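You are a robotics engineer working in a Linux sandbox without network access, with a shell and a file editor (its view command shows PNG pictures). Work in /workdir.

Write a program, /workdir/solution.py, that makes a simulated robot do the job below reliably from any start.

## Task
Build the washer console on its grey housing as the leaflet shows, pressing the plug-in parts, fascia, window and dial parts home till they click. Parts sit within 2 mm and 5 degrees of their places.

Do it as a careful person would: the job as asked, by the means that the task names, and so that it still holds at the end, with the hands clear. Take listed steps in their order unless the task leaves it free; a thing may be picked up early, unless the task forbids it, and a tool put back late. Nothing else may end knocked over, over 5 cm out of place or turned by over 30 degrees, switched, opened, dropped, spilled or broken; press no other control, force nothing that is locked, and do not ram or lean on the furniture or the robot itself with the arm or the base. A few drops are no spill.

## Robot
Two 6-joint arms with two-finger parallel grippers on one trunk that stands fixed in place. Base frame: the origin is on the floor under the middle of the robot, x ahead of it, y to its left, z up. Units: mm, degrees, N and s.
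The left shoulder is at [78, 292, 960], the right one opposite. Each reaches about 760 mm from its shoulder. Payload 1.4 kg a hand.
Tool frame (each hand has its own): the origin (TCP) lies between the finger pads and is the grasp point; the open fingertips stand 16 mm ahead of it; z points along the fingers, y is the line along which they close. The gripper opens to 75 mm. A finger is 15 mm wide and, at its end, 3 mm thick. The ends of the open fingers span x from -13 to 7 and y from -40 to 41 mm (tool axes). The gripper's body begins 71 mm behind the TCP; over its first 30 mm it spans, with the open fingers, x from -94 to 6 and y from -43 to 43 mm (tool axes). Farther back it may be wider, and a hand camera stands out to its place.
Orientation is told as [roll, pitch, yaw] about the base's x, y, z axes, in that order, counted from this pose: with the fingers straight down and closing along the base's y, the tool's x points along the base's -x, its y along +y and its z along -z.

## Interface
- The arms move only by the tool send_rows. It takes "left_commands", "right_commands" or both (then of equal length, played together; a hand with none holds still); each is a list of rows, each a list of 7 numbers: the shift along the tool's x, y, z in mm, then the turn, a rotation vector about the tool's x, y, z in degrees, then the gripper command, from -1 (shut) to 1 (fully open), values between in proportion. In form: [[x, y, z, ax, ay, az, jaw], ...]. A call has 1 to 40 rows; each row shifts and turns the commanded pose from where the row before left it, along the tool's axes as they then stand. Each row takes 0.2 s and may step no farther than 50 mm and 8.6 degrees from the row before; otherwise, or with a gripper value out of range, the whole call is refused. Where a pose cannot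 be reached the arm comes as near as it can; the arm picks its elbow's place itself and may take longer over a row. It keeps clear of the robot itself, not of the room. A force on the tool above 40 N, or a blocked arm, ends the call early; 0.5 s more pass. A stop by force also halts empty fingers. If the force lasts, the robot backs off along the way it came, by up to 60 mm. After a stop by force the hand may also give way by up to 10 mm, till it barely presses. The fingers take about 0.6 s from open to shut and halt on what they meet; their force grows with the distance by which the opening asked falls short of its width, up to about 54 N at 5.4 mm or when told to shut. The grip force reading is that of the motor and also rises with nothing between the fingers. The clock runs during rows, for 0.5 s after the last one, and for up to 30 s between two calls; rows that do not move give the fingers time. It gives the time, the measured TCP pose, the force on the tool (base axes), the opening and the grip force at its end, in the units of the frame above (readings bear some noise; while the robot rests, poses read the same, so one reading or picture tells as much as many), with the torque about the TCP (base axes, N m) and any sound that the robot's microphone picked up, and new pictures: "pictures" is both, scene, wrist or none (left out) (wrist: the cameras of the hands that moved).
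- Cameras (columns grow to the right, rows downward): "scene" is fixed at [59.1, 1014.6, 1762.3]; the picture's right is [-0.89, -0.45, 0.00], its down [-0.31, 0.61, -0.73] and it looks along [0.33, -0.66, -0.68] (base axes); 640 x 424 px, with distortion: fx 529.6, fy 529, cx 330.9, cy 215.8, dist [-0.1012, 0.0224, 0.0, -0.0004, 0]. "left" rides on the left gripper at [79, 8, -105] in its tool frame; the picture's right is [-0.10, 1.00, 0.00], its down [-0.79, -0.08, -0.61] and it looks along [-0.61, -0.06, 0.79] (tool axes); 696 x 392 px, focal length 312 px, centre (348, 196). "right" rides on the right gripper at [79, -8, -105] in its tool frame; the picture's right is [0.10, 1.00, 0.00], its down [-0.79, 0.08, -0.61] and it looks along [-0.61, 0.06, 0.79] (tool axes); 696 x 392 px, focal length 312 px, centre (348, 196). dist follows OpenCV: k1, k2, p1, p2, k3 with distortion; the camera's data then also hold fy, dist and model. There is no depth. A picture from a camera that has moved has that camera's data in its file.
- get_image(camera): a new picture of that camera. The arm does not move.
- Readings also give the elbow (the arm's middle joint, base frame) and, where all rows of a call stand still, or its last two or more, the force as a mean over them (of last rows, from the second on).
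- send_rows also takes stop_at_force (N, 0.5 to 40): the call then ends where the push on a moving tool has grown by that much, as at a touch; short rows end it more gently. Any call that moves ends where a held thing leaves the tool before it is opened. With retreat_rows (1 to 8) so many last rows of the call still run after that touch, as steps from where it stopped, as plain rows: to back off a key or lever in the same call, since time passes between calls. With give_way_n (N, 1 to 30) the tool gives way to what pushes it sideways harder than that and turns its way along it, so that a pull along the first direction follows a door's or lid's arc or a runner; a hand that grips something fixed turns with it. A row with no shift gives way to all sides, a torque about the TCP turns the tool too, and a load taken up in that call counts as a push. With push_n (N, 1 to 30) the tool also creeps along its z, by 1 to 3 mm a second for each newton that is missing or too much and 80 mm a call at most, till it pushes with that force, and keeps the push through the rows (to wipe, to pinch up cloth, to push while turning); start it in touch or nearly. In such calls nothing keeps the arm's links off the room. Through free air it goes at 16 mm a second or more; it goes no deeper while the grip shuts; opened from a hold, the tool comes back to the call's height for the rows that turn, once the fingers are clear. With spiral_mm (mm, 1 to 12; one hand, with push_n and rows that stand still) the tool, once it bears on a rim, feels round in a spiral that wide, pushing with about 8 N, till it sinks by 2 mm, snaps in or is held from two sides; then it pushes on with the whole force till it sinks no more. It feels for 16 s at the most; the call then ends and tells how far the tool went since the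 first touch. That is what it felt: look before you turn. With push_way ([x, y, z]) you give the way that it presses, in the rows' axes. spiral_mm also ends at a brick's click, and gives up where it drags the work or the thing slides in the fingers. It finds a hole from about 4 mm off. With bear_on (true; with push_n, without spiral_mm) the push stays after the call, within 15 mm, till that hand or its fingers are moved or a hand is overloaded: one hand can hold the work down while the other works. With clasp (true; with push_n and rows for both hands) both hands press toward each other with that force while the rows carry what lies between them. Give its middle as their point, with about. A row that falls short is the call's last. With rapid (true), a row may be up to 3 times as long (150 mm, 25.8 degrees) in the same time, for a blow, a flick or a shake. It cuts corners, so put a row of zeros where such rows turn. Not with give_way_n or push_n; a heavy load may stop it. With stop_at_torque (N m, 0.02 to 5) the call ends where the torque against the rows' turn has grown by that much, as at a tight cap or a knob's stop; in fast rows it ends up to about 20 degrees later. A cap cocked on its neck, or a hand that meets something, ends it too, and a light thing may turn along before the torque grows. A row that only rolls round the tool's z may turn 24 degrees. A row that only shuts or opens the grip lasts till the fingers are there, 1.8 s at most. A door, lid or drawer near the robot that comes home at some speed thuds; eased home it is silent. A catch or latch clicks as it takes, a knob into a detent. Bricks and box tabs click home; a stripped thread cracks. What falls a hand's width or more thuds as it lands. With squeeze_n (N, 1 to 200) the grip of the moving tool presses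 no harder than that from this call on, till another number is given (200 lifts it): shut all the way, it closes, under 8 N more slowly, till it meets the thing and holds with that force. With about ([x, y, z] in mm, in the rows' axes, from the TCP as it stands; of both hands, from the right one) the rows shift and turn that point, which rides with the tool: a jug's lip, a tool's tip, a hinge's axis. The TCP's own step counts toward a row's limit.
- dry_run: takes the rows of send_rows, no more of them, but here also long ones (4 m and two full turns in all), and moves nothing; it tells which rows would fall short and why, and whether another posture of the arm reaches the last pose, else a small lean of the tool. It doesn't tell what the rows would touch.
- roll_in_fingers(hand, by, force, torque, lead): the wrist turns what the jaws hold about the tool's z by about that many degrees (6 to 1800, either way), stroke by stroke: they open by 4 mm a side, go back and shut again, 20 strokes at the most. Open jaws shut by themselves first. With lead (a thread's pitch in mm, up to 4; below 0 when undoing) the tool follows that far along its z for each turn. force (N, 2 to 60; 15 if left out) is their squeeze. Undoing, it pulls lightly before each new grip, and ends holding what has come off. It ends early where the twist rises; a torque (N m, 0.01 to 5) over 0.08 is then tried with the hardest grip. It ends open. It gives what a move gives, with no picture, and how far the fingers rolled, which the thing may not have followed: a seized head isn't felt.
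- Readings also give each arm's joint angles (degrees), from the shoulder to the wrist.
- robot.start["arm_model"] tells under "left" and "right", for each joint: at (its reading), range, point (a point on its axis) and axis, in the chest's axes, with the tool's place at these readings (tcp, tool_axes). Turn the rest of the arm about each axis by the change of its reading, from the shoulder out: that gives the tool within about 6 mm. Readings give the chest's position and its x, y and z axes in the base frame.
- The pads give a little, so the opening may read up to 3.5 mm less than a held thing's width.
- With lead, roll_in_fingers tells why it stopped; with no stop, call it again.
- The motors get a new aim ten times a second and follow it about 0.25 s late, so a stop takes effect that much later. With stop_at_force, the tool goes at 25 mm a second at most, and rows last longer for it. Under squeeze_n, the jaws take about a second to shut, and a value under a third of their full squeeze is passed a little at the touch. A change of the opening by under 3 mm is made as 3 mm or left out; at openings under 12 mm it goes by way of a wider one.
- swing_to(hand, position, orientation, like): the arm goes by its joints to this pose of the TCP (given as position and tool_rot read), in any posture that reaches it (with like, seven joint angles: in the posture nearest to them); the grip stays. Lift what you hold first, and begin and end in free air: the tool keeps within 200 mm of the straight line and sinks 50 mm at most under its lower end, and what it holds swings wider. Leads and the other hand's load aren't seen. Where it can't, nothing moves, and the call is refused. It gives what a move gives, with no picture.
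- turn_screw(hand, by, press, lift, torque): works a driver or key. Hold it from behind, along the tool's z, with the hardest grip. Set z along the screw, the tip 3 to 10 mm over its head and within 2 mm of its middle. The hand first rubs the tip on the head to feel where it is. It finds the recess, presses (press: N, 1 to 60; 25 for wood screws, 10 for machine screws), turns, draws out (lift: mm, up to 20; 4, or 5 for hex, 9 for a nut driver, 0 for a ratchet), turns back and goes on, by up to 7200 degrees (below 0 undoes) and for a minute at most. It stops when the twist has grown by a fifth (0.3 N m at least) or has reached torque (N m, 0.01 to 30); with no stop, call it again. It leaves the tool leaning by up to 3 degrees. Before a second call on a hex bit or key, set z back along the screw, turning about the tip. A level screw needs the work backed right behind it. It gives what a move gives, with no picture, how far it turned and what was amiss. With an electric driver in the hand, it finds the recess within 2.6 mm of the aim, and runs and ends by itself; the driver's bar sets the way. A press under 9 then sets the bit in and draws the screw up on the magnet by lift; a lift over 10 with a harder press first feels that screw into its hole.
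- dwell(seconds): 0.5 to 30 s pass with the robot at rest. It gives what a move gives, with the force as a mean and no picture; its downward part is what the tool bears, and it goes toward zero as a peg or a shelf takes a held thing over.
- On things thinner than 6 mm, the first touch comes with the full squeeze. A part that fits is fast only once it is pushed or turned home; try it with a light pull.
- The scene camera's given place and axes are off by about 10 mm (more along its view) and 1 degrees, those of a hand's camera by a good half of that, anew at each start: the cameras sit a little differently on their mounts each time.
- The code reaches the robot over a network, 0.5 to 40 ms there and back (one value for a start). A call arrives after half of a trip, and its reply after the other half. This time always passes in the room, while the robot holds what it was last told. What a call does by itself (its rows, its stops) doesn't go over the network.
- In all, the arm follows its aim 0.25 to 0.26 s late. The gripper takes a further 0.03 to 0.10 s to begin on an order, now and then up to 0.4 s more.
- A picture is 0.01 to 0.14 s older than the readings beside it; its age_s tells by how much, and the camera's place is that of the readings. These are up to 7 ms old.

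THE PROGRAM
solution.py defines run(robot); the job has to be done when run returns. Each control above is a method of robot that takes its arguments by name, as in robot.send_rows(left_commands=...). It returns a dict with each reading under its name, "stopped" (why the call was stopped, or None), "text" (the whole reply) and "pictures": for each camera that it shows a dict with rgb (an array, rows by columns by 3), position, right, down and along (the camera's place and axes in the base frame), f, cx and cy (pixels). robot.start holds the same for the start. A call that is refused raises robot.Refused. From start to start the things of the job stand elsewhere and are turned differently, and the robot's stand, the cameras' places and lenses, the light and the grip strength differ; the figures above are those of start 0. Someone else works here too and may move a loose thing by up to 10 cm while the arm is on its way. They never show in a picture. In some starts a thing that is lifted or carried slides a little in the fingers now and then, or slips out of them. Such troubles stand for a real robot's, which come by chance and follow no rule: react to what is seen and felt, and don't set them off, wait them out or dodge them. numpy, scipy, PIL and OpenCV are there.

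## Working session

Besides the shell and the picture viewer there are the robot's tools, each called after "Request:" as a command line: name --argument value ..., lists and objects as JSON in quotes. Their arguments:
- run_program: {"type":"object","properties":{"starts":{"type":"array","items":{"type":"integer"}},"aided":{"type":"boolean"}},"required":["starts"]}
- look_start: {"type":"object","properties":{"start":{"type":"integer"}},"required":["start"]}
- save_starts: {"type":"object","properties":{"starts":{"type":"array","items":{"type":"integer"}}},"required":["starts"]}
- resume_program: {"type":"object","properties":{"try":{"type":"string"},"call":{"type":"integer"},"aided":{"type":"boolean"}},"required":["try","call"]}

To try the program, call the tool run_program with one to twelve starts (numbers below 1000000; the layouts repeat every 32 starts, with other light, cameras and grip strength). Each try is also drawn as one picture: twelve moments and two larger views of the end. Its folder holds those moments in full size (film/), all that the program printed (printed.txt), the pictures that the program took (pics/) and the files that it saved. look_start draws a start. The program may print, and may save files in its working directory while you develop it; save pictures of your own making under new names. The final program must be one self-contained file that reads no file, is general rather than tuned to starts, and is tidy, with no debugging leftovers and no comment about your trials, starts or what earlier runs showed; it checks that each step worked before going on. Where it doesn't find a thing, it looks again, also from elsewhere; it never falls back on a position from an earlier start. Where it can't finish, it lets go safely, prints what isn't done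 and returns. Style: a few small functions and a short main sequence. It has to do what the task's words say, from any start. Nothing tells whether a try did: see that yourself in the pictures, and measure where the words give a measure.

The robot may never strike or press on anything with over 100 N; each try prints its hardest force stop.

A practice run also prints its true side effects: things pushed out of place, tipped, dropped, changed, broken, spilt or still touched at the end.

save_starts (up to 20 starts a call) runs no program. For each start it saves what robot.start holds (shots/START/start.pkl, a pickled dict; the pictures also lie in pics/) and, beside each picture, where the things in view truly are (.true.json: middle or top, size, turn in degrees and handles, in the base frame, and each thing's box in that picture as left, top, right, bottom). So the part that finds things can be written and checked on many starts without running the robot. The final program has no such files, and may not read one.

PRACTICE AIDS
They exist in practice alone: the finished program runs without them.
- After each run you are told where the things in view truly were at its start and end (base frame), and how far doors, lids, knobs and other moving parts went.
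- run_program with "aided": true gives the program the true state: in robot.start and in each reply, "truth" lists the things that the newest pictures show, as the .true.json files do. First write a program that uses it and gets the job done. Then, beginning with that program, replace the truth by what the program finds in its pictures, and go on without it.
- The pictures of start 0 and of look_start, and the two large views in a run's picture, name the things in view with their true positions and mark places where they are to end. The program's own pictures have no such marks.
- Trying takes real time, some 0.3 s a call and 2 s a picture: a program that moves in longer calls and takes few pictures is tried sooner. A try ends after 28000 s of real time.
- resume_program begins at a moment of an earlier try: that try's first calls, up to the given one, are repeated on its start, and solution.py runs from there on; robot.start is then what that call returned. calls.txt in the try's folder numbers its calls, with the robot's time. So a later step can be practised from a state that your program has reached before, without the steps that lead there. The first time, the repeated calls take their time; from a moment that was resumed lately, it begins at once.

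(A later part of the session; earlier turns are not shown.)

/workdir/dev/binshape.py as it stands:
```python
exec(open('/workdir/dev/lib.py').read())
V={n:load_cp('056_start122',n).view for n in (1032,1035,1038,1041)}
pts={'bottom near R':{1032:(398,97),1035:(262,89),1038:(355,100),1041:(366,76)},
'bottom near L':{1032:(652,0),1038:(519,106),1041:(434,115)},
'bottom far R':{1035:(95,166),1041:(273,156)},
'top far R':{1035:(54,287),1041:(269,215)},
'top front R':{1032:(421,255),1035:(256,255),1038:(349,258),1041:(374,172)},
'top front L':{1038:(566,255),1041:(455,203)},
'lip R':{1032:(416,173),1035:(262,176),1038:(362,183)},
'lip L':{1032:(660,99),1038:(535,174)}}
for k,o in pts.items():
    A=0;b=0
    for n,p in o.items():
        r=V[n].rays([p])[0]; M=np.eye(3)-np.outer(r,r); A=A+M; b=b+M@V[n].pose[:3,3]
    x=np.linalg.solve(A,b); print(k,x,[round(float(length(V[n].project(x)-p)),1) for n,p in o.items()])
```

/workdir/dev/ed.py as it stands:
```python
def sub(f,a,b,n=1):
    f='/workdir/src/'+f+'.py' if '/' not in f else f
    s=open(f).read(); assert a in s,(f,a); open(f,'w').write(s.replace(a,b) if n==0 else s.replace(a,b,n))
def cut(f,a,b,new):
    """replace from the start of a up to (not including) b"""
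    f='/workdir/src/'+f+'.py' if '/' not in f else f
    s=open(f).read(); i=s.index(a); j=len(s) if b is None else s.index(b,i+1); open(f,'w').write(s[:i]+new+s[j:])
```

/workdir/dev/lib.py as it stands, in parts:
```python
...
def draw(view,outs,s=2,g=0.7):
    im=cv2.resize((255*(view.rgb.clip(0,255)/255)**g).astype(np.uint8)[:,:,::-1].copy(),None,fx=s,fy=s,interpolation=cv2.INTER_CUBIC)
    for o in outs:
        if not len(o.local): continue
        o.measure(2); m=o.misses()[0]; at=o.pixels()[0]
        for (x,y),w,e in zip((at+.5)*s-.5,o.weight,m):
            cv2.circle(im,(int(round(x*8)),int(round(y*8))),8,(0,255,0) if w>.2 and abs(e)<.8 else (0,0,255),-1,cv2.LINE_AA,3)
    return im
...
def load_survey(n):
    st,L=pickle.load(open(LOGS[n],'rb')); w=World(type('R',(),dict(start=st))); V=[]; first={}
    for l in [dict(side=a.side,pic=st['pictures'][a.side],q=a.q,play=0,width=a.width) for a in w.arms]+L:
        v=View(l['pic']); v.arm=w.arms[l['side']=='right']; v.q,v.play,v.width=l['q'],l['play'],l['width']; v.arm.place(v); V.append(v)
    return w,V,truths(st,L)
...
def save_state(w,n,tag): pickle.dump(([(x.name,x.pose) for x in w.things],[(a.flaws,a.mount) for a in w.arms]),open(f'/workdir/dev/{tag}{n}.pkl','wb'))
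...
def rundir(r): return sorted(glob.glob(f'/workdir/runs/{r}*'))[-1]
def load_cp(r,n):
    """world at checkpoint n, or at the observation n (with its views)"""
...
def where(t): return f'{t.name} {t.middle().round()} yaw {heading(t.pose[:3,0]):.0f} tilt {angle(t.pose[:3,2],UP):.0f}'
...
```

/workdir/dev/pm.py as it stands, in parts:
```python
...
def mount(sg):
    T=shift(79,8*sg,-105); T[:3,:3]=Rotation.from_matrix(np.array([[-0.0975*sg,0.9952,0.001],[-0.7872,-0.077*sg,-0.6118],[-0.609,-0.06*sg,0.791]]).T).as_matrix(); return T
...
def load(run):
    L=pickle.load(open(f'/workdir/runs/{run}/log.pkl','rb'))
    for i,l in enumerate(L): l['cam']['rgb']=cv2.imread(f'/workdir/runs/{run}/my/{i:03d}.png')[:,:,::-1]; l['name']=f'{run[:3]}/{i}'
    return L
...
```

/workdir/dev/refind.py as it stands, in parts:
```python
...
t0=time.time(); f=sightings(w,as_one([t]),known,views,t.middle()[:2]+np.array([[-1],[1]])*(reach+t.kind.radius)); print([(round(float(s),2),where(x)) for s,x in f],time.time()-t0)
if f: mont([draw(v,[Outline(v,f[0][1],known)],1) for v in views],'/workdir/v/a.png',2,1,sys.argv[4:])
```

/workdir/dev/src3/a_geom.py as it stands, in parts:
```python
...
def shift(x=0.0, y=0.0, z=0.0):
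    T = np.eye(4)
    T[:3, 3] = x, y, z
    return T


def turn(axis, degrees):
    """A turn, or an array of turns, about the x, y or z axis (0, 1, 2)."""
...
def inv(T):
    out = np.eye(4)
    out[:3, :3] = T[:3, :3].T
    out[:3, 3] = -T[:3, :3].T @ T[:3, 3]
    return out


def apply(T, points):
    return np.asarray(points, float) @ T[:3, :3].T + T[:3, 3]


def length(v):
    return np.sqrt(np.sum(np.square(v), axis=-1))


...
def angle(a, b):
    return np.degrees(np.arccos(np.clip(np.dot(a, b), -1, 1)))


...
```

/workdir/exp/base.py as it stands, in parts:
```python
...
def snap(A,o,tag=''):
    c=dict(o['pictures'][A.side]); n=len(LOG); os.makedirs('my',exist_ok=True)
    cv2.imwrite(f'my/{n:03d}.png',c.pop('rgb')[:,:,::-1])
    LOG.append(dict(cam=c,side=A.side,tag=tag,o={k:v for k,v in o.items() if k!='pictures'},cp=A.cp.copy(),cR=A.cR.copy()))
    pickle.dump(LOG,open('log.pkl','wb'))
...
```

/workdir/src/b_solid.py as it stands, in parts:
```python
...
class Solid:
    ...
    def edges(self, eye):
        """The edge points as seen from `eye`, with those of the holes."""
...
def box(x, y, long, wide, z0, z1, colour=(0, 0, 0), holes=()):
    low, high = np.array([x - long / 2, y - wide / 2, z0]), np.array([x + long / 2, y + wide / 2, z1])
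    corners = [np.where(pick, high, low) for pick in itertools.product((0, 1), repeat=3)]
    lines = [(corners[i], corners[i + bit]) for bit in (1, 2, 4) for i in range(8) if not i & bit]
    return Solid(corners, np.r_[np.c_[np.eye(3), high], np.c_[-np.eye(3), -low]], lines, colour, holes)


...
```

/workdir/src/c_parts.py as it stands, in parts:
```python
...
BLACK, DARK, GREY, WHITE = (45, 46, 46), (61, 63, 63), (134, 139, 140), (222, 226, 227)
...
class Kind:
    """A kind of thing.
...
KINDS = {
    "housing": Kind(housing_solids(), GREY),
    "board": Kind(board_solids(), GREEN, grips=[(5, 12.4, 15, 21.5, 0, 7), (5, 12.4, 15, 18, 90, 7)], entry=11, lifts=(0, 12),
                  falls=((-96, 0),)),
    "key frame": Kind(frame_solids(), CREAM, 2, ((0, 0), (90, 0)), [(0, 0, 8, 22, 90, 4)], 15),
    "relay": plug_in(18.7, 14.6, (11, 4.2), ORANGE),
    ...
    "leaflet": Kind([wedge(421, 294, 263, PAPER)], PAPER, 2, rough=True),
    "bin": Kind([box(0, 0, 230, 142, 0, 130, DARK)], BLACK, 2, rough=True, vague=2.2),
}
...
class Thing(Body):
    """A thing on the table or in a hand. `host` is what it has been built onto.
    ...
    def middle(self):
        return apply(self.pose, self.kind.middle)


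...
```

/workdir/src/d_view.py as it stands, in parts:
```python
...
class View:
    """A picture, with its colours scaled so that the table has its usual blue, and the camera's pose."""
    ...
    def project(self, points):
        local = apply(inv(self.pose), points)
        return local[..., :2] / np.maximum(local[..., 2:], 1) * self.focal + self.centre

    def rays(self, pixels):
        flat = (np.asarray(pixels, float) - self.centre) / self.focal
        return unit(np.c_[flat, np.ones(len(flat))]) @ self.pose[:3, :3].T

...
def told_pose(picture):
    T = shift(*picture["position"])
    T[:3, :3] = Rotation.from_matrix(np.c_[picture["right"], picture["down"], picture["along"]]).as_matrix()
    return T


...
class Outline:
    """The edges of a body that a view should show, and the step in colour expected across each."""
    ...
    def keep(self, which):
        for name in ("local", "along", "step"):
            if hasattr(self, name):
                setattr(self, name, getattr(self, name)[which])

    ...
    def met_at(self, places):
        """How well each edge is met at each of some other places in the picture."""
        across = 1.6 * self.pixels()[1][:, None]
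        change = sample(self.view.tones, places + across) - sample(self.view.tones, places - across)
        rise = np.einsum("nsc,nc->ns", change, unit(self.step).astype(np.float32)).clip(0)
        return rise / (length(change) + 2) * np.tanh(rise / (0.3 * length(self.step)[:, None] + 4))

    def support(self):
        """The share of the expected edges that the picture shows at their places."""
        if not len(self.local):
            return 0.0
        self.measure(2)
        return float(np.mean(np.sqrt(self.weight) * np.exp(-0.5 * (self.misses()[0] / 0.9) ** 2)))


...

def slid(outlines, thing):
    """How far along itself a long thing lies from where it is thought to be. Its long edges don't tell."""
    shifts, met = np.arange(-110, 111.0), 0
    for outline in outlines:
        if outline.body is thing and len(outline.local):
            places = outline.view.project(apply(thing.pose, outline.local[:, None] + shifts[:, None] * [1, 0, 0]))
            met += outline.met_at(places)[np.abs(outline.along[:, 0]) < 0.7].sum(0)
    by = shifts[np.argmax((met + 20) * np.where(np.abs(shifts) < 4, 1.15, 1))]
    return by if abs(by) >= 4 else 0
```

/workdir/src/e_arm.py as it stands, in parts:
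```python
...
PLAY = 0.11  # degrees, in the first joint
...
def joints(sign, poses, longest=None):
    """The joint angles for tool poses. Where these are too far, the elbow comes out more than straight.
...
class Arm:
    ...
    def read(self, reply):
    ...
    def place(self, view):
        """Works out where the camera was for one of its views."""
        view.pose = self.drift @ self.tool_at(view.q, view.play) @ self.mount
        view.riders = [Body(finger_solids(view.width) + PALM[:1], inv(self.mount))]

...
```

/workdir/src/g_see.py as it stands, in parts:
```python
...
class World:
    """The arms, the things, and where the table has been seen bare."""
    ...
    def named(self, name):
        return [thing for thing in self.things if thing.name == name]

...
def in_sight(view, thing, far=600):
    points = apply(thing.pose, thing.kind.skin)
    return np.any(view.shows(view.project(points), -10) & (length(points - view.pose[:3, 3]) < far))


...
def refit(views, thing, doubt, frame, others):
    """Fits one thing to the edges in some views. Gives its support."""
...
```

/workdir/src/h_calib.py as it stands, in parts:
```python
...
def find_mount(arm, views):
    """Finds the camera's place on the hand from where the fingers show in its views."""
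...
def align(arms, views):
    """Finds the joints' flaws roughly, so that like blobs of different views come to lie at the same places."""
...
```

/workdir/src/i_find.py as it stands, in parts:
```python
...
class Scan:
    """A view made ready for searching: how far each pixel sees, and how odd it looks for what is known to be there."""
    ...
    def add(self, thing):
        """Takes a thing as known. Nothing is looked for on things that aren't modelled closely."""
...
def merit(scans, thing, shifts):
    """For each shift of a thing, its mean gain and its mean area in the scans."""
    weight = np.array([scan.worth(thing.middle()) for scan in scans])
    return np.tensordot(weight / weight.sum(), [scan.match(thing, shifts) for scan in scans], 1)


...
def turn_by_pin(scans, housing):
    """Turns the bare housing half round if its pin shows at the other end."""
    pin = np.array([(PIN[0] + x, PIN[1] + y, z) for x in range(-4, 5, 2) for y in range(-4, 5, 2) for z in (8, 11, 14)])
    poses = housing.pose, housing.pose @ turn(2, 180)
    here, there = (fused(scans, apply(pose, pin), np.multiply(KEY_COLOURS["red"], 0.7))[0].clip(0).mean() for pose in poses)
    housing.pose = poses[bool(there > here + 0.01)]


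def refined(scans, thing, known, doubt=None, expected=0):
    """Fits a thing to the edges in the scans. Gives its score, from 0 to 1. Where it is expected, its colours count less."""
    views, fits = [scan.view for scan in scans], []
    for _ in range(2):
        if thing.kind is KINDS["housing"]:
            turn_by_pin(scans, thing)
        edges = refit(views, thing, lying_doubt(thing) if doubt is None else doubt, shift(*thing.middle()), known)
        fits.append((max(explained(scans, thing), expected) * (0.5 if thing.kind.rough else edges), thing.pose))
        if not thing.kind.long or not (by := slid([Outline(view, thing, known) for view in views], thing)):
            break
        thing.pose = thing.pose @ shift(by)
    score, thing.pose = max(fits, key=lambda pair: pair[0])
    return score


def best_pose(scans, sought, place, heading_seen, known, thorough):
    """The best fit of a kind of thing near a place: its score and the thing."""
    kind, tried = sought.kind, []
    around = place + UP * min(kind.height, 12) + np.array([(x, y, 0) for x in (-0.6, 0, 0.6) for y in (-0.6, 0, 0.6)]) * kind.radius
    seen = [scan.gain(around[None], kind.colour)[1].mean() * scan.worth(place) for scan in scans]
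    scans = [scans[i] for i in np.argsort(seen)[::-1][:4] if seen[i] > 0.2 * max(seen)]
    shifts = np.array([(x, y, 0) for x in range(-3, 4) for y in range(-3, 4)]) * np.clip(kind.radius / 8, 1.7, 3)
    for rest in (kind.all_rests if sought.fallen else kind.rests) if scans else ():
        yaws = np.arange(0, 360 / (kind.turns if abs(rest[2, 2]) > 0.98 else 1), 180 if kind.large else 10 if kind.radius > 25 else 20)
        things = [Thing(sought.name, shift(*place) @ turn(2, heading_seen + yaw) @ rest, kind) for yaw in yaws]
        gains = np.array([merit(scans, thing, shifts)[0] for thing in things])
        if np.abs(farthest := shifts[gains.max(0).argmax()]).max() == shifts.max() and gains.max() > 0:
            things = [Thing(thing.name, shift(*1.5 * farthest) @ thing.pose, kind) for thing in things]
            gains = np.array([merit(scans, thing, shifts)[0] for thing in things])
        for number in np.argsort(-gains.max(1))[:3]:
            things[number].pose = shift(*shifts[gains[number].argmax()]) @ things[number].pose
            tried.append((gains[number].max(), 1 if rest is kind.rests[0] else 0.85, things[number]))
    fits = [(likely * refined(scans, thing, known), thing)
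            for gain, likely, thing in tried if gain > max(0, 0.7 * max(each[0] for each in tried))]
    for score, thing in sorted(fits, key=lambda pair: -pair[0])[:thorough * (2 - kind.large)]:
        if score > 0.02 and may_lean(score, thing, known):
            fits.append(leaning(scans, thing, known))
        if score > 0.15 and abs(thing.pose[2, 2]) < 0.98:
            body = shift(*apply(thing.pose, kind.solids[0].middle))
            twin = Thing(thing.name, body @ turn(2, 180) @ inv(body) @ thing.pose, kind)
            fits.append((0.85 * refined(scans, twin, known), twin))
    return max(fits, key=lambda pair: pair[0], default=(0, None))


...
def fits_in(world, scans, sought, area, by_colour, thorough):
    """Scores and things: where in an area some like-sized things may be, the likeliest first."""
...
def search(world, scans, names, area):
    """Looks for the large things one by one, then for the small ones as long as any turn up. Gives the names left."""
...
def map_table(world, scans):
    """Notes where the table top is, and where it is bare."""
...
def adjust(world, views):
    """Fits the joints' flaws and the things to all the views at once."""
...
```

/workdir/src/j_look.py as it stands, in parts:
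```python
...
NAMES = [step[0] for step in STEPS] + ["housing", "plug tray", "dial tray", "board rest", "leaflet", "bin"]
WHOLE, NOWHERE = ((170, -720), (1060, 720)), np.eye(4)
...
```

Request:
save_starts --starts '[104,105,106,107,108,109,110,111,112,113,114,115,116,118,120,122]'

```text
shots/104: start.pkl, pics/000_scene.true.json, pics/000_right.true.json, pics/000_left.true.json
shots/105: start.pkl, pics/000_scene.true.json, pics/000_right.true.json, pics/000_left.true.json
shots/106: start.pkl, pics/000_scene.true.json, pics/000_right.true.json, pics/000_left.true.json
shots/107: start.pkl, pics/000_scene.true.json, pics/000_right.true.json, pics/000_left.true.json
shots/108: start.pkl, pics/000_scene.true.json, pics/000_right.true.json, pics/000_left.true.json
shots/109: start.pkl, pics/000_scene.true.json, pics/000_right.true.json, pics/000_left.true.json
shots/110: start.pkl, pics/000_scene.true.json, pics/000_right.true.json, pics/000_left.true.json
shots/111: start.pkl, pics/000_scene.true.json, pics/000_right.true.json, pics/000_left.true.json
shots/112: start.pkl, pics/000_scene.true.json, pics/000_right.true.json, pics/000_left.true.json
shots/113: start.pkl, pics/000_scene.true.json, pics/000_right.true.json, pics/000_left.true.json
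shots/114: start.pkl, pics/000_scene.true.json, pics/000_right.true.json, pics/000_left.true.json
shots/115: start.pkl, pics/000_scene.true.json, pics/000_right.true.json, pics/000_left.true.json
shots/116: start.pkl, pics/000_scene.true.json, pics/000_right.true.json, pics/000_left.true.json
shots/118: start.pkl, pics/000_scene.true.json, pics/000_right.true.json, pics/000_left.true.json
shots/120: start.pkl, pics/000_scene.true.json, pics/000_right.true.json, pics/000_left.true.json
shots/122: start.pkl, pics/000_scene.true.json, pics/000_right.true.json, pics/000_left.true.json
```

```bash
cd /workdir; export OMP_NUM_THREADS=1; python3 - <<'E'
exec(open('/workdir/dev/lib.py').read())
w,V,T=load_survey(0)
print([(v.arm.side[0],round(v.width,1),round(v.play,2)) for v in V])
import pickle
print([ (a['side'],a['width']) for a in pickle.load(open('runs/056_start122/cp_62.pkl','rb'))['arms']])
E
```

```text
[('l', 74.9, 0), ('r', 74.9, 0), ('l', 8.0, np.float64(-0.15)), ('l', 8.0, np.float64(-0.15)), ('l', 8.0, np.float64(0.15)), ('l', 8.0, np.float64(-0.15)), ('l', 8.0, np.float64(-0.15)), ('l', 8.0, np.float64(0.15)), ('l', 8.0, np.float64(0.15)), ('l', 8.0, np.float64(0.15)), ('l', 8.0, np.float64(-0.15)), ('r', 7.3, np.float64(-0.15)), ('r', 7.3, np.float64(-0.15)), ('r', 7.3, np.float64(0.15)), ('r', 7.3, np.float64(-0.15)), ('r', 7.3, np.float64(-0.15)), ('r', 7.3, np.float64(0.15)), ('r', 7.3, np.float64(0.15)), ('r', 7.3, np.float64(0.15)), ('r', 7.3, np.float64(-0.15))]
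[('left', 7.8), ('right', 8.1)]
```

```bash
cd /workdir; export OMP_NUM_THREADS=1; cat >> dev/lib.py <<'E'
import json
def run_survey(run):
    """world and views of the survey of a recorded run (before any fitting), and the world that the run made of it"""
    d=rundir(run); n=int(d.split('start')[1]); st=pickle.load(open(f'/workdir/shots/{n}/start.pkl','rb')); w=World(type('R',(),dict(start=st)))
    ref=load_cp(run,62); V=[]
    def pic(f):
        p=json.load(open(f[:-4]+'.json')); p['rgb']=cv2.imread(f)[:,:,::-1]; return p
    for a in w.arms:
        v=View(st['pictures'][a.side]); v.arm,v.q,v.play,v.width=a,a.q,0,a.width; a.place(v); V.append(v)
    for a,r in zip(w.arms,ref.arms):
        M=inv(a.told)@told_pose(st['pictures'][a.side]); fs=sorted((f for f in glob.glob(d+f'/pics/*_{a.side}.png')),key=lambda f:int(os.path.basename(f).split('_')[0]))[1:10]
        last=-50
        for f in fs:
            p=pic(f); v=View(p); v.arm,v.q,v.width=a,joints(a.sign,told_pose(p)@inv(M)),r.width
            v.play=float(np.clip(last-v.q[0],-PLAY,PLAY)); last=v.q[0]; a.place(v); V.append(v)
    return w,V,ref
def calibrated(run):
    """as run_survey, with the run's own calibration"""
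    w,V,ref=run_survey(run)
    for a,r in zip(w.arms,ref.arms): a.flaws,a.mount=r.flaws.copy(),r.mount.copy()
    for v in V: v.arm.place(v)
    return w,V,ref
def offline_survey(w,V):
    for a in w.arms: find_mount(a,[v for v in V if v.arm is a])
    align(w.arms,V)
    find_things(w,V)
E
cat > dev/binviews.py <<'E'
exec(open('/workdir/dev/lib.py').read())
run,name=sys.argv[1:3]
w,V,ref=calibrated(run); b=ref.named(name)[0]; ims=[]
for i,v in enumerate(V):
    if in_sight(v,b,2000):
        o=Outline(v,b,[t for t in ref.things if t is not b])
        if len(o.local)>15:
            im=draw(v,[o],1,0.55); cv2.putText(im,str(i),(10,30),0,1,(0,255,255),2); ims.append(im)
print(len(ims)); ims+=[0*ims[0]]*(len(ims)%2)
cv2.imwrite('/workdir/v/a.png',np.vstack([np.hstack(ims[i:i+2]) for i in range(0,len(ims),2)]))
E
python3 dev/binviews.py 056_start122 bin
```

```text
6
```

View /workdir/v/a.png

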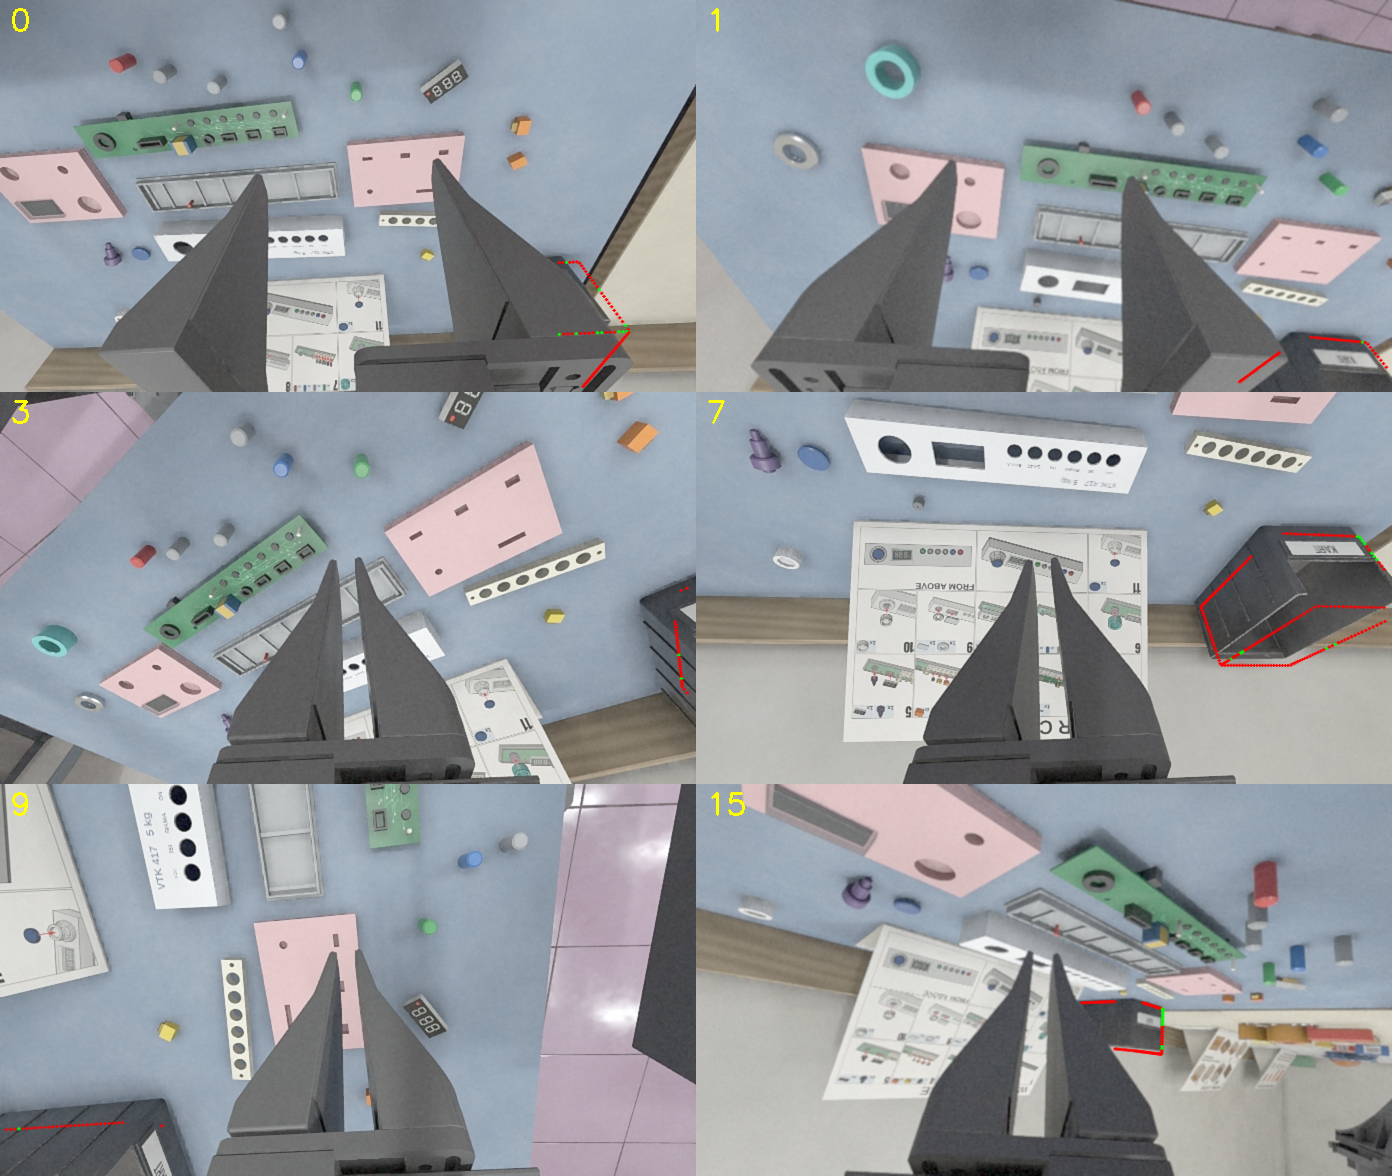

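```bash
cd /workdir; export OMP_NUM_THREADS=1; cat >> dev/lib.py <<'E'
def find_things(world,views):
    for large in (True, False):
        map_table(world, [Scan(view, []) for view in views])
        search(world, [Scan(view, world.things) for view in views], [name for name in NAMES if KINDS[name].large == large], WHOLE)
        adjust(world, views)
E
cat > dev/wincand.py <<'E'
exec(open('/workdir/dev/lib.py').read())
for run in sys.argv[1:]:
    w,V,ref=calibrated(run); w.table=ref.table; w.things=[t for t in ref.things if t.name!='window']
    S=[Scan(v,w.things) for v in V]; print(run,where(w.named('dial tray')[0]))
    for bc,th in ((True,False),(True,True),(False,True)):
        print('  ',bc,th,[(round(s,2),where(t)) for s,t in fits_in(w,S,[Thing('window',np.eye(4))],WHOLE,bc,th) if t][:4])
E
(python3 dev/wincand.py 056_start122 056_start116 > /tmp/a.txt &  python3 dev/wincand.py 056_start118 056_start120 > /tmp/b.txt; wait); cat /tmp/a.txt /tmp/b.txt
```

```text
056_start122 dial tray [ 450. -151.  747.] yaw -91 tilt 0
   True False [(np.float64(0.42), 'window [706. 511. 744.] yaw -0 tilt 0'), (np.float64(0.33), 'window [ 481. -187.  753.] yaw 91 tilt 0'), (np.float64(0.32), 'window [ 481. -187.  753.] yaw 91 tilt 0'), (np.float64(0.24), 'window [718. 511. 744.] yaw -1 tilt 0')]
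   True True [(np.float64(0.42), 'window [706. 511. 744.] yaw -0 tilt 0'), (np.float64(0.33), 'window [ 481. -187.  753.] yaw 91 tilt 0'), (np.float64(0.32), 'window [ 481. -187.  753.] yaw 91 tilt 0'), (np.float64(0.27), 'window [709. 509. 746.] yaw 175 tilt 11')]
   False True [(np.float64(0.43), 'window [706. 511. 744.] yaw -0 tilt 0'), (np.float64(0.32), 'window [ 481. -187.  753.] yaw 91 tilt 0'), (np.float64(0.27), 'window [709. 509. 746.] yaw 175 tilt 11'), (np.float64(0.24), 'window [686. 569. 744.] yaw -89 tilt 0')]
056_start116 dial tray [ 428. -341.  747.] yaw -91 tilt 0
   True False [(np.float64(0.39), 'window [ 459. -379.  753.] yaw 89 tilt 0')]
   True True [(np.float64(0.39), 'window [ 459. -379.  753.] yaw 89 tilt 0')]
   False True [(np.float64(0.39), 'window [ 459. -379.  753.] yaw 89 tilt 0'), (np.float64(0.04), 'window [ 317. -236.  744.] yaw 50 tilt 0')]
056_start118 dial tray [ 535. -202.  747.] yaw -96 tilt 0
   True False [(np.float64(0.26), 'window [704. 462. 744.] yaw 0 tilt 0'), (np.float64(0.26), 'window [704. 462. 744.] yaw 0 tilt 0'), (np.float64(0.15), 'window [372. 121. 744.] yaw -90 tilt 0'), (np.float64(0.13), 'window [851. 464. 744.] yaw 11 tilt 0')]
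   True True [(np.float64(0.26), 'window [704. 462. 744.] yaw 0 tilt 0'), (np.float64(0.26), 'window [704. 462. 744.] yaw 0 tilt 0'), (np.float64(0.15), 'window [847. 464. 755.] yaw 12 tilt 28'), (np.float64(0.15), 'window [372. 121. 744.] yaw -90 tilt 0')]
   False True [(np.float64(0.38), 'window [ 561. -241.  756.] yaw 84 tilt 0'), (np.float64(0.26), 'window [704. 462. 744.] yaw 0 tilt 0'), (np.float64(0.15), 'window [847. 464. 755.] yaw 12 tilt 28'), (np.float64(0.13), 'window [374. 122. 744.] yaw 98 tilt 0')]
056_start120 dial tray [ 514. -254.  747.] yaw -84 tilt 0
   True False [(np.float64(0.31), 'window [ 548. -288.  754.] yaw 97 tilt 0'), (np.float64(0.31), 'window [ 548. -288.  754.] yaw 97 tilt 0'), (np.float64(0.31), 'window [ 548. -288.  754.] yaw 97 tilt 0'), (np.float64(0.31), 'window [ 548. -289.  754.] yaw 98 tilt 1')]
   True True [(np.float64(0.31), 'window [ 548. -288.  754.] yaw 97 tilt 0'), (np.float64(0.31), 'window [ 548. -288.  754.] yaw 97 tilt 0'), (np.float64(0.31), 'window [ 548. -288.  754.] yaw 97 tilt 0'), (np.float64(0.31), 'window [ 548. -289.  754.] yaw 98 tilt 1')]
   False True [(np.float64(0.31), 'window [ 548. -288.  754.] yaw 97 tilt 0'), (np.float64(0.31), 'window [ 548. -288.  754.] yaw 97 tilt 0'), (np.float64(0.31), 'window [ 548. -289.  754.] yaw 98 tilt 1'), (np.float64(0.06), 'window [ 884. -600.  744.] yaw 30 tilt 0')]
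```

```bash
cd /workdir; export OMP_NUM_THREADS=1; python3 - <<'E'
import cv2,numpy as np
ims=[cv2.imread(f'runs/056_start122/my/{n:04d}r.jpg') for n in (1032,1035,1038,1041)]
ims=[(255*(i/255.)**0.5).astype(np.uint8) for i in ims]
cv2.imwrite('v/a.png',np.vstack([np.hstack(ims[:2]),np.hstack(ims[2:])]))
E
```

```text
(no output)
```

View /workdir/v/a.png

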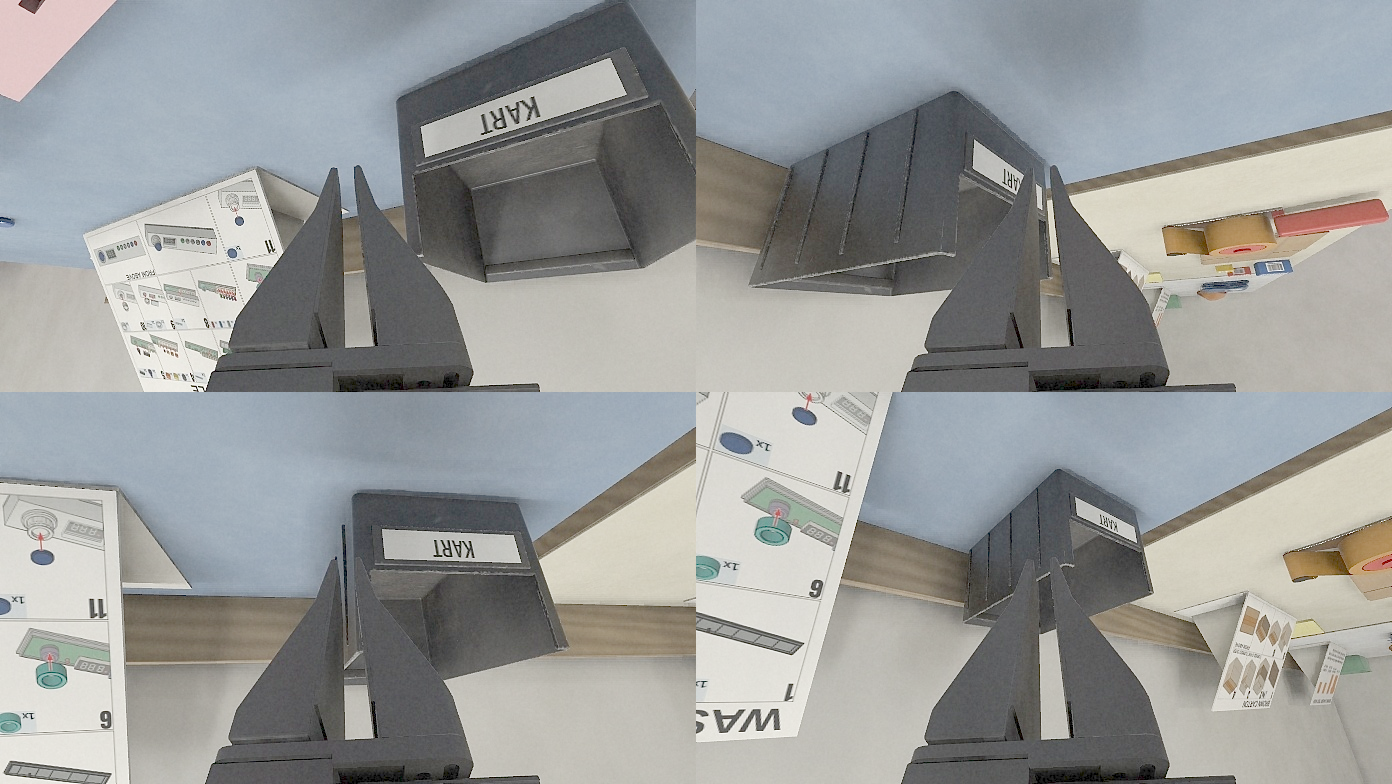

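```bash
cd /workdir; export OMP_NUM_THREADS=1; cat > dev/bindims.py <<'E'
exec(open('/workdir/dev/lib.py').read())
V={n:load_cp('056_start122',n).view for n in (1032,1035,1038,1041)}
pts={'label low R':{1032:(420,125),1035:(277,139),1038:(382,137),1041:(374,105)},
'label high R':{1032:(423,157),1035:(277,168),1038:(385,168),1041:(377,123)},
'label low L':{1032:(612,57),1038:(514,143),1041:(439,135)},
'label high L':{1032:(627,93),1038:(522,171),1041:(441,150)},
'top far R':{1035:(54,287),1041:(269,232)},
'top far L':{1032:(641,268),1035:(195,295)},
'bottom far R':{1035:(95,166),1041:(273,157)}}
for k,o in pts.items():
    A=0;b=0
    for n,p in o.items():
        r=V[n].rays([p])[0]; M=np.eye(3)-np.outer(r,r); A=A+M; b=b+M@V[n].pose[:3,3]
    x=np.linalg.solve(A,b); print(k,x,[round(float(length(V[n].project(x)-p)),1) for n,p in o.items()])
for n,p in ((1032,(500,65)),(1032,(590,85)),(1032,(540,200)),(1035,(190,170)),(1038,(440,115)),(1038,(400,152))): print(n,p,V[n].rgb[p[1]-2:p[1]+3,p[0]-2:p[0]+3].mean((0,1)))
E
python3 dev/bindims.py; python3 dev/binshape.py
```

```text
label low R [678.85 512.4  773.69] [1.0, 2.7, 2.1, 2.6]
label high R [676.55 511.64 799.9 ] [1.0, 2.6, 2.0, 2.5]
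label low L [671.41 618.46 776.06] [3.1, 1.6, 0.5]
label high L [671.56 618.03 799.45] [2.8, 0.7, 0.9]
top far R [909.89 502.87 864.51] [2.0, 1.0]
top far L [902.6  644.73 863.8 ] [1.5, 1.1]
bottom far R [890.14 495.03 748.8 ] [1.0, 0.5]
1032 (500, 65) [20.76 22.02 26.5 ]
1032 (590, 85) [137.7  138.19 136.72]
1032 (540, 200) [33.34 33.69 33.75]
1035 (190, 170) [27.18 29.69 34.03]
1038 (440, 115) [24.17 25.43 30.17]
1038 (400, 152) [131.34 132.92 130.35]
bottom near R [679.3  496.66 740.84] [2.3, 2.0, 2.2, 1.9]
bottom near L [693.11 651.84 723.48] [16.0, 4.4, 4.4]
bottom far R [881.15 490.96 752.77] [1.5, 0.8]
top far R [817.96 461.4  873.82] [5.3, 2.4]
top front R [676.52 494.58 864.07] [10.5, 6.2, 16.0, 1.7]
top front L [681.78 645.8  860.68] [1.2, 0.6]
lip R [680.95 501.17 808.98] [3.7, 3.5, 5.9]
lip L [672.42 628.64 804.68] [7.7, 4.9]
```

```bash
cd /workdir; export OMP_NUM_THREADS=1; cat dev/ed.py; cat > /tmp/e.py <<'E'
exec(open('/workdir/dev/ed.py').read())
sub('c_parts','''"bin": Kind([box(0, 0, 230, 142, 0, 130, DARK)], BLACK, 2, rough=True, vague=2.2),''','''"bin": Kind([box(0, 0, 230, 150, 0, 124, DARK), box(-115, 0, 2, 107, 34, 60, (255, 255, 255))], BLACK, rough=True, vague=2.2),''')
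sub('i_find','''    shifts = np.array([(x, y, 0) for x in range(-3, 4) for y in range(-3, 4)]) * np.clip(kind.radius / 8, 1.7, 3)
    for rest in (kind.all_rests if sought.fallen else kind.rests) if scans else ():
        yaws = np.arange(0, 360 / (kind.turns if abs(rest[2, 2]) > 0.98 else 1), 180 if kind.large else 10 if kind.radius > 25 else 20)
        things = [Thing(sought.name, shift(*place) @ turn(2, heading_seen + yaw) @ rest, kind) for yaw in yaws]
        gains = np.array([merit(scans, thing, shifts)[0] for thing in things])
        if np.abs(farthest := shifts[gains.max(0).argmax()]).max() == shifts.max() and gains.max() > 0:
            things = [Thing(thing.name, shift(*1.5 * farthest) @ thing.pose, kind) for thing in things]
            gains = np.array([merit(scans, thing, shifts)[0] for thing in things])
''','''    shifts = np.array([(x, y, 0) for x in range(-3, 4) for y in range(-3, 4)]) * np.clip(kind.radius / 8, 1.7, 3 + 2 * kind.rough)
    yaw_step = 5 if kind.rough else 180 if kind.large else 10 if kind.radius > 25 else 20
    for rest in (kind.all_rests if sought.fallen else kind.rests) if scans else ():
        yaws = np.arange(0, 360 / (kind.turns if abs(rest[2, 2]) > 0.98 else 1), yaw_step)
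        things = [Thing(sought.name, shift(*place) @ turn(2, heading_seen + yaw) @ rest, kind) for yaw in yaws]
        gains = np.array([merit(scans, thing, shifts)[0] for thing in things])
        for _ in range(1 + 3 * kind.rough):
            if np.abs(farthest := shifts[gains.max(0).argmax()]).max() == shifts.max() and gains.max() > 0:
                things = [Thing(thing.name, shift(*1.5 * farthest) @ thing.pose, kind) for thing in things]
                gains = np.array([merit(scans, thing, shifts)[0] for thing in things])
''')
E
python3 /tmp/e.py; cat > dev/roughtest.py <<'E'
exec(open('/workdir/dev/lib.py').read())
os.makedirs('/workdir/v/r',exist_ok=True)
for run in sys.argv[1:]:
    w,V,ref=calibrated(run); w.table=ref.table; w.things=[]; t0=time.process_time()
    S=[Scan(v,[]) for v in V]; out=[run]
    for name in ('leaflet','bin'):
        F=fits_in(w,S,[Thing(name,np.eye(4))],WHOLE,True,False); s,b=F[0]
        O=[Outline(v,b,[t for t in ref.things if t.name!=name]) for v in V if in_sight(v,b,2000)]
        out.append(f'{s:.2f} edges {support(O):.2f} {where(b)} was {where(ref.named(name)[0])[len(name):-7]}'.replace(' tilt 0',''))
        O=sorted(O,key=lambda o:-len(o.local))[:4]
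        cv2.imwrite(f'/workdir/v/r/{run}_{name}.jpg',np.hstack([cv2.resize(draw(o.view,[o],1,0.55),None,fx=.7,fy=.7,interpolation=cv2.INTER_AREA) for o in O]))
        for sc in S: sc.add(b)
    print(*out,f'{time.process_time()-t0:.0f}s',sep=' | ',flush=True)
E
cat > dev/par2.sh <<'E'
#!/bin/bash
# par2.sh script args...  : splits the args over two processes
export OMP_NUM_THREADS=1; s=$1; shift; a=(); b=(); i=0
for x in "$@"; do if (( i++ % 2 )); then b+=($x); else a+=($x); fi; done
python3 $s "${a[@]}" > /tmp/pa.txt 2>&1 & python3 $s "${b[@]}" > /tmp/pb.txt 2>&1; wait; cat /tmp/pa.txt /tmp/pb.txt
E
chmod +x dev/par2.sh; RUNS=$(ls runs | grep -E "^(047|050|053|056)_"); echo $RUNS > dev/runs16.txt; time dev/par2.sh dev/roughtest.py $RUNS
```

```text
def sub(f,a,b,n=1):
    f='/workdir/src/'+f+'.py' if '/' not in f else f
    s=open(f).read(); assert a in s,(f,a); open(f,'w').write(s.replace(a,b) if n==0 else s.replace(a,b,n))
def cut(f,a,b,new):
    """replace from the start of a up to (not including) b"""
    f='/workdir/src/'+f+'.py' if '/' not in f else f
    s=open(f).read(); i=s.index(a); j=len(s) if b is None else s.index(b,i+1); open(f,'w').write(s[:i]+new+s[j:])
047_start104 | 0.48 edges 0.05 leaflet [817. -51. 871.] yaw -78 was  [800. -41. 872.] yaw 90 | 0.46 edges 0.40 bin [738. 520. 802.] yaw 2 was  [750. 538. 802.] yaw 15 | 12s
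047_start106 | 0.48 edges 0.25 leaflet [868.  36. 871.] yaw 89 was  [870.  21. 872.] yaw 89 | 0.47 edges 0.38 bin [790. 471. 802.] yaw 2 was  [790. 470. 802.] yaw 1 | 11s
050_start108 | 0.48 edges 0.18 leaflet [850.  -4. 871.] yaw -92 was  [843.  10. 871.] yaw 93 | 0.47 edges 0.30 bin [795. 523. 802.] yaw -177 was  [789. 521. 802.] yaw 1 | 11s
050_start110 | 0.48 edges 0.05 leaflet [895. -51. 872.] yaw -63 was  [843.  24. 872.] yaw 87 | 0.47 edges 0.33 bin [791. 477. 802.] yaw 7 was  [794. 491. 802.] yaw 18 | 11s
053_start112 | 0.47 edges 0.08 leaflet [813.  85. 872.] yaw -105 was  [778. 117. 871.] yaw 90 | 0.46 edges 0.42 bin [739. 563. 802.] yaw -0 was  [758. 565. 802.] yaw 3 | 11s
053_start114 | 0.47 edges 0.17 leaflet [ 847. -112.  871.] yaw 95 was  [ 843. -112.  872.] yaw 91 | 0.46 edges 0.24 bin [789. 384. 802.] yaw 3 was  [796. 371. 802.] yaw 1 | 10s
056_start116 | 0.43 edges 0.05 leaflet [ 788. -143.  872.] yaw -152 was  [ 777. -138.  872.] yaw 93 | 0.46 edges 0.37 bin [738. 418. 802.] yaw -0 was  [744. 423. 802.] yaw 1 | 9s
056_start120 | 0.48 edges 0.34 leaflet [853.  14. 872.] yaw 96 was  [854.  12. 872.] yaw 96 | 0.47 edges 0.38 bin [789. 468. 802.] yaw 1 was  [790. 465. 802.] yaw -0 | 11s
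047_start105 | 0.48 edges 0.05 leaflet [811. -37. 872.] yaw -100 was  [799. -30. 871.] yaw 91 | 0.46 edges 0.42 bin [739. 521. 802.] yaw 2 was  [738. 538. 802.] yaw 12 | 13s
047_start107 | 0.48 edges 0.12 leaflet [809.  93. 871.] yaw 92 was  [811.  94. 872.] yaw 87 | 0.47 edges 0.34 bin [739. 473. 802.] yaw 3 was  [739. 470. 802.] yaw 1 | 11s
050_start109 | 0.47 edges 0.13 leaflet [815.  -6. 871.] yaw 98 was  [808. -14. 872.] yaw 93 | 0.46 edges 0.43 bin [740. 470. 802.] yaw 2 was  [735. 497. 802.] yaw 18 | 11s
050_start111 | 0.48 edges 0.14 leaflet [812.  60. 871.] yaw 98 was  [810.  48. 871.] yaw 93 | 0.46 edges 0.26 bin [747. 476. 802.] yaw -176 was  [751. 496. 802.] yaw 15 | 12s
053_start113 | 0.43 edges 0.06 leaflet [788.  91. 872.] yaw -132 was  [838.  69. 872.] yaw 93 | 0.47 edges 0.41 bin [787. 471. 802.] yaw 2 was  [788. 493. 802.] yaw 18 | 10s
053_start115 | 0.44 edges 0.06 leaflet [838. 155. 872.] yaw 40 was  [821.  67. 872.] yaw 104 | 0.47 edges 0.36 bin [792. 418. 802.] yaw 3 was  [791. 417. 802.] yaw 1 | 10s
056_start118 | 0.47 edges 0.08 leaflet [852.   9. 871.] yaw 103 was  [837.  18. 872.] yaw 93 | 0.46 edges 0.44 bin [788. 521. 802.] yaw 2 was  [802. 558. 802.] yaw 0 | 9s
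056_start122 | 0.48 edges 0.41 leaflet [849. 115. 872.] yaw 90 was  [845. 115. 872.] yaw 90 | 0.48 edges 0.42 bin [790. 570. 802.] yaw -1 was  [810. 600. 802.] yaw -0 | 10s
real	1m38.791s
user	2m59.415s
sys	0m2.820s
```

```bash
cd /workdir; export OMP_NUM_THREADS=1; cat > /tmp/e.py <<'E'
exec(open('/workdir/dev/ed.py').read())
cut('i_find','''    shifts = np.array([(x, y, 0) for x in range(-3, 4) for y in range(-3, 4)]) * np.clip''','''        for number in np.argsort(-gains.max(1))[:3]:''','''    shifts = np.array([(x, y, 0) for x in range(-3, 4) for y in range(-3, 4)]) * np.clip(kind.radius / 8, 1.7, 3)
    for rest in (kind.all_rests if sought.fallen else kind.rests) if scans else ():
        yaws = np.arange(0, 360 / (kind.turns if abs(rest[2, 2]) > 0.98 else 1), 180 if kind.large else 10 if kind.radius > 25 else 20)
        things = [Thing(sought.name, shift(*place) @ turn(2, heading_seen + yaw) @ rest, kind) for yaw in yaws]
        gains = np.array([merit(scans, thing, shifts)[0] for thing in things])
        if np.abs(farthest := shifts[gains.max(0).argmax()]).max() == shifts.max() and gains.max() > 0:
            things = [Thing(thing.name, shift(*1.5 * farthest) @ thing.pose, kind) for thing in things]
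            gains = np.array([merit(scans, thing, shifts)[0] for thing in things])
''')
sub('d_view','''def slid(outlines, thing):''','''def snap(outlines, thing):
    """Shifts and turns a thing that is only roughly placed to where it meets the most edges."""
    shifts, best = np.array([(x, y, 0) for x in range(-48, 49, 3) for y in range(-48, 49, 3)]), (0, thing.pose)
    for pose in thing.pose @ turn(2, np.arange(-21, 21.1, 1.5)):
        met = sum(outline.met_at(outline.view.project(apply(pose, outline.local)[:, None] + shifts)).sum(0) for outline in outlines)
        best = max(best, (met.max(), shift(*shifts[met.argmax()]) @ pose), key=lambda pair: pair[0])
    thing.pose = best[1]


def slid(outlines, thing):''')
sub('i_find','''            turn_by_pin(scans, thing)
''','''            turn_by_pin(scans, thing)
        if thing.kind.rough:
            outlines = [Outline(view, thing, known) for view in views]
            for o in outlines: o.keep(slice(None, None, 3))
            snap([o for o in outlines if len(o.local)], thing)
''')
sub('i_find','''(0.5 if thing.kind.rough else edges)''','''(edges + 0.3 * thing.kind.rough)''')
E
python3 /tmp/e.py; time dev/par2.sh dev/roughtest.py $(cat dev/runs16.txt)
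```

```text
047_start104 | 0.58 edges 0.30 leaflet [796. -40. 872.] yaw 88 was  [800. -41. 872.] yaw 90 | 0.59 edges 0.40 bin [738. 518. 802.] yaw 1 was  [750. 538. 802.] yaw 15 | 10s
047_start106 | 0.69 edges 0.35 leaflet [868.  23. 872.] yaw 89 was  [870.  21. 872.] yaw 89 | 0.61 edges 0.39 bin [790. 467. 802.] yaw 1 was  [790. 470. 802.] yaw 1 | 9s
050_start108 | 0.74 edges 0.50 leaflet [842.   5. 872.] yaw 92 was  [843.  10. 871.] yaw 93 | 0.60 edges 0.42 bin [789. 520. 802.] yaw 0 was  [789. 521. 802.] yaw 1 | 10s
050_start110 | 0.66 edges 0.38 leaflet [841.  22. 872.] yaw 87 was  [843.  24. 872.] yaw 87 | 0.61 edges 0.41 bin [790. 467. 802.] yaw 1 was  [794. 491. 802.] yaw 18 | 9s
053_start112 | 0.83 edges 0.48 leaflet [781. 116. 872.] yaw 90 was  [778. 117. 871.] yaw 90 | 0.62 edges 0.45 bin [739. 565. 802.] yaw 1 was  [758. 565. 802.] yaw 3 | 9s
053_start114 | 0.69 edges 0.46 leaflet [ 843. -111.  872.] yaw 91 was  [ 843. -112.  872.] yaw 91 | 0.62 edges 0.38 bin [788. 370. 802.] yaw 1 was  [796. 371. 802.] yaw 1 | 9s
056_start116 | 0.73 edges 0.41 leaflet [ 778. -136.  872.] yaw 93 was  [ 777. -138.  872.] yaw 93 | 0.58 edges 0.41 bin [737. 421. 802.] yaw 1 was  [744. 423. 802.] yaw 1 | 10s
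056_start120 | 0.72 edges 0.35 leaflet [853.  14. 872.] yaw 96 was  [854.  12. 872.] yaw 96 | 0.64 edges 0.39 bin [788. 469. 802.] yaw 2 was  [790. 465. 802.] yaw -0 | 10s
047_start105 | 0.68 edges 0.37 leaflet [801. -41. 872.] yaw 91 was  [799. -30. 871.] yaw 91 | 0.61 edges 0.42 bin [739. 520. 802.] yaw 2 was  [738. 538. 802.] yaw 12 | 11s
047_start107 | 0.78 edges 0.42 leaflet [808.  94. 872.] yaw 87 was  [811.  94. 872.] yaw 87 | 0.63 edges 0.39 bin [739. 470. 802.] yaw 1 was  [739. 470. 802.] yaw 1 | 10s
050_start109 | 0.68 edges 0.31 leaflet [812. -11. 872.] yaw 93 was  [808. -14. 872.] yaw 93 | 0.59 edges 0.43 bin [739. 470. 802.] yaw 2 was  [735. 497. 802.] yaw 18 | 10s
050_start111 | 0.67 edges 0.38 leaflet [808.  54. 872.] yaw 93 was  [810.  48. 871.] yaw 93 | 0.62 edges 0.38 bin [739. 472. 802.] yaw 2 was  [751. 496. 802.] yaw 15 | 9s
053_start113 | 0.77 edges 0.46 leaflet [836.  66. 872.] yaw 93 was  [838.  69. 872.] yaw 93 | 0.62 edges 0.42 bin [788. 470. 802.] yaw 1 was  [788. 493. 802.] yaw 18 | 9s
053_start115 | 0.79 edges 0.45 leaflet [814.  86. 872.] yaw 104 was  [821.  67. 872.] yaw 104 | 0.62 edges 0.37 bin [792. 415. 802.] yaw 1 was  [791. 417. 802.] yaw 1 | 10s
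056_start118 | 0.70 edges 0.41 leaflet [845.  23. 872.] yaw 94 was  [837.  18. 872.] yaw 93 | 0.65 edges 0.44 bin [788. 521. 802.] yaw 2 was  [802. 558. 802.] yaw 0 | 9s
056_start122 | 0.72 edges 0.41 leaflet [849. 115. 872.] yaw 90 was  [845. 115. 872.] yaw 90 | 0.64 edges 0.36 bin [793. 574. 802.] yaw -178 was  [810. 600. 802.] yaw -0 | 9s
real	1m25.633s
user	2m39.748s
sys	0m2.395s
```

```bash
cd /workdir; export OMP_NUM_THREADS=1; cat > /tmp/e.py <<'E'
exec(open('/workdir/dev/ed.py').read())
cut('d_view','def snap(','def slid(','''def snap(views, thing, others):
    """Shifts and turns a thing that is only roughly placed to where the views meet most of its edges."""
    outlines, best = [Outline(view, thing, others) for view in views], (0, thing.pose)
    shifts = np.array([(x, y, 0) for x in range(-48, 49, 3) for y in range(-48, 49, 3)])
    for outline in outlines:
        outline.keep(slice(None, None, 3))
    for pose in thing.pose @ turn(2, np.arange(-21, 22, 1.5)):
        met = sum(each.met_at(each.view.project(apply(pose, each.local)[:, None] + shifts)).sum(0) for each in outlines)
        best = max(best, (met.max(), shift(*shifts[met.argmax()]) @ pose), key=lambda pair: pair[0])
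    thing.pose = best[1]


''')
cut('i_find','''            outlines = [Outline(view, thing, known) for view in views]
            for o in''','''        edges = refit(views, thing, lying''','''            snap(views, thing, known)
''')
E
python3 /tmp/e.py; cat > dev/offsurvey.py <<'E'
exec(open('/workdir/dev/lib.py').read())
_r=refined
def refined(scans,thing,*a,**k):
    thing.score=_r(scans,thing,*a,**k); return thing.score
for run in sys.argv[1:]:
    w,V,ref=run_survey(run); t0=time.process_time(); offline_survey(w,V); out=[]
    for g in ref.things:
        c=w.named(g.name)
        if not c: out.append('MISSING '+g.name); continue
        x=min(c,key=lambda x:length(x.middle()-g.middle())); e=x.middle()-g.middle(); a=angle(x.pose[:3,2],g.pose[:3,2])
        if not g.kind.rough and (length(e)>4 or a>10): out.append(f'{g.name} {x.middle().round()} off {e.round()} {a:.0f}')
    print(run,*out,'low:'+str([(x.name,round(float(x.score),2)) for x in w.things if x.score<.36]),where(w.named('bin')[0]),f'{time.process_time()-t0:.0f}s',sep=' | ',flush=True)
    save_state(w,run,'off')
E
dev/par2.sh dev/offsurvey.py $(cat dev/runs16.txt)
```

```text
Still running in the background as job /tmp/bash_jobs.1000/38113e9b071e (pid 24739).
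```

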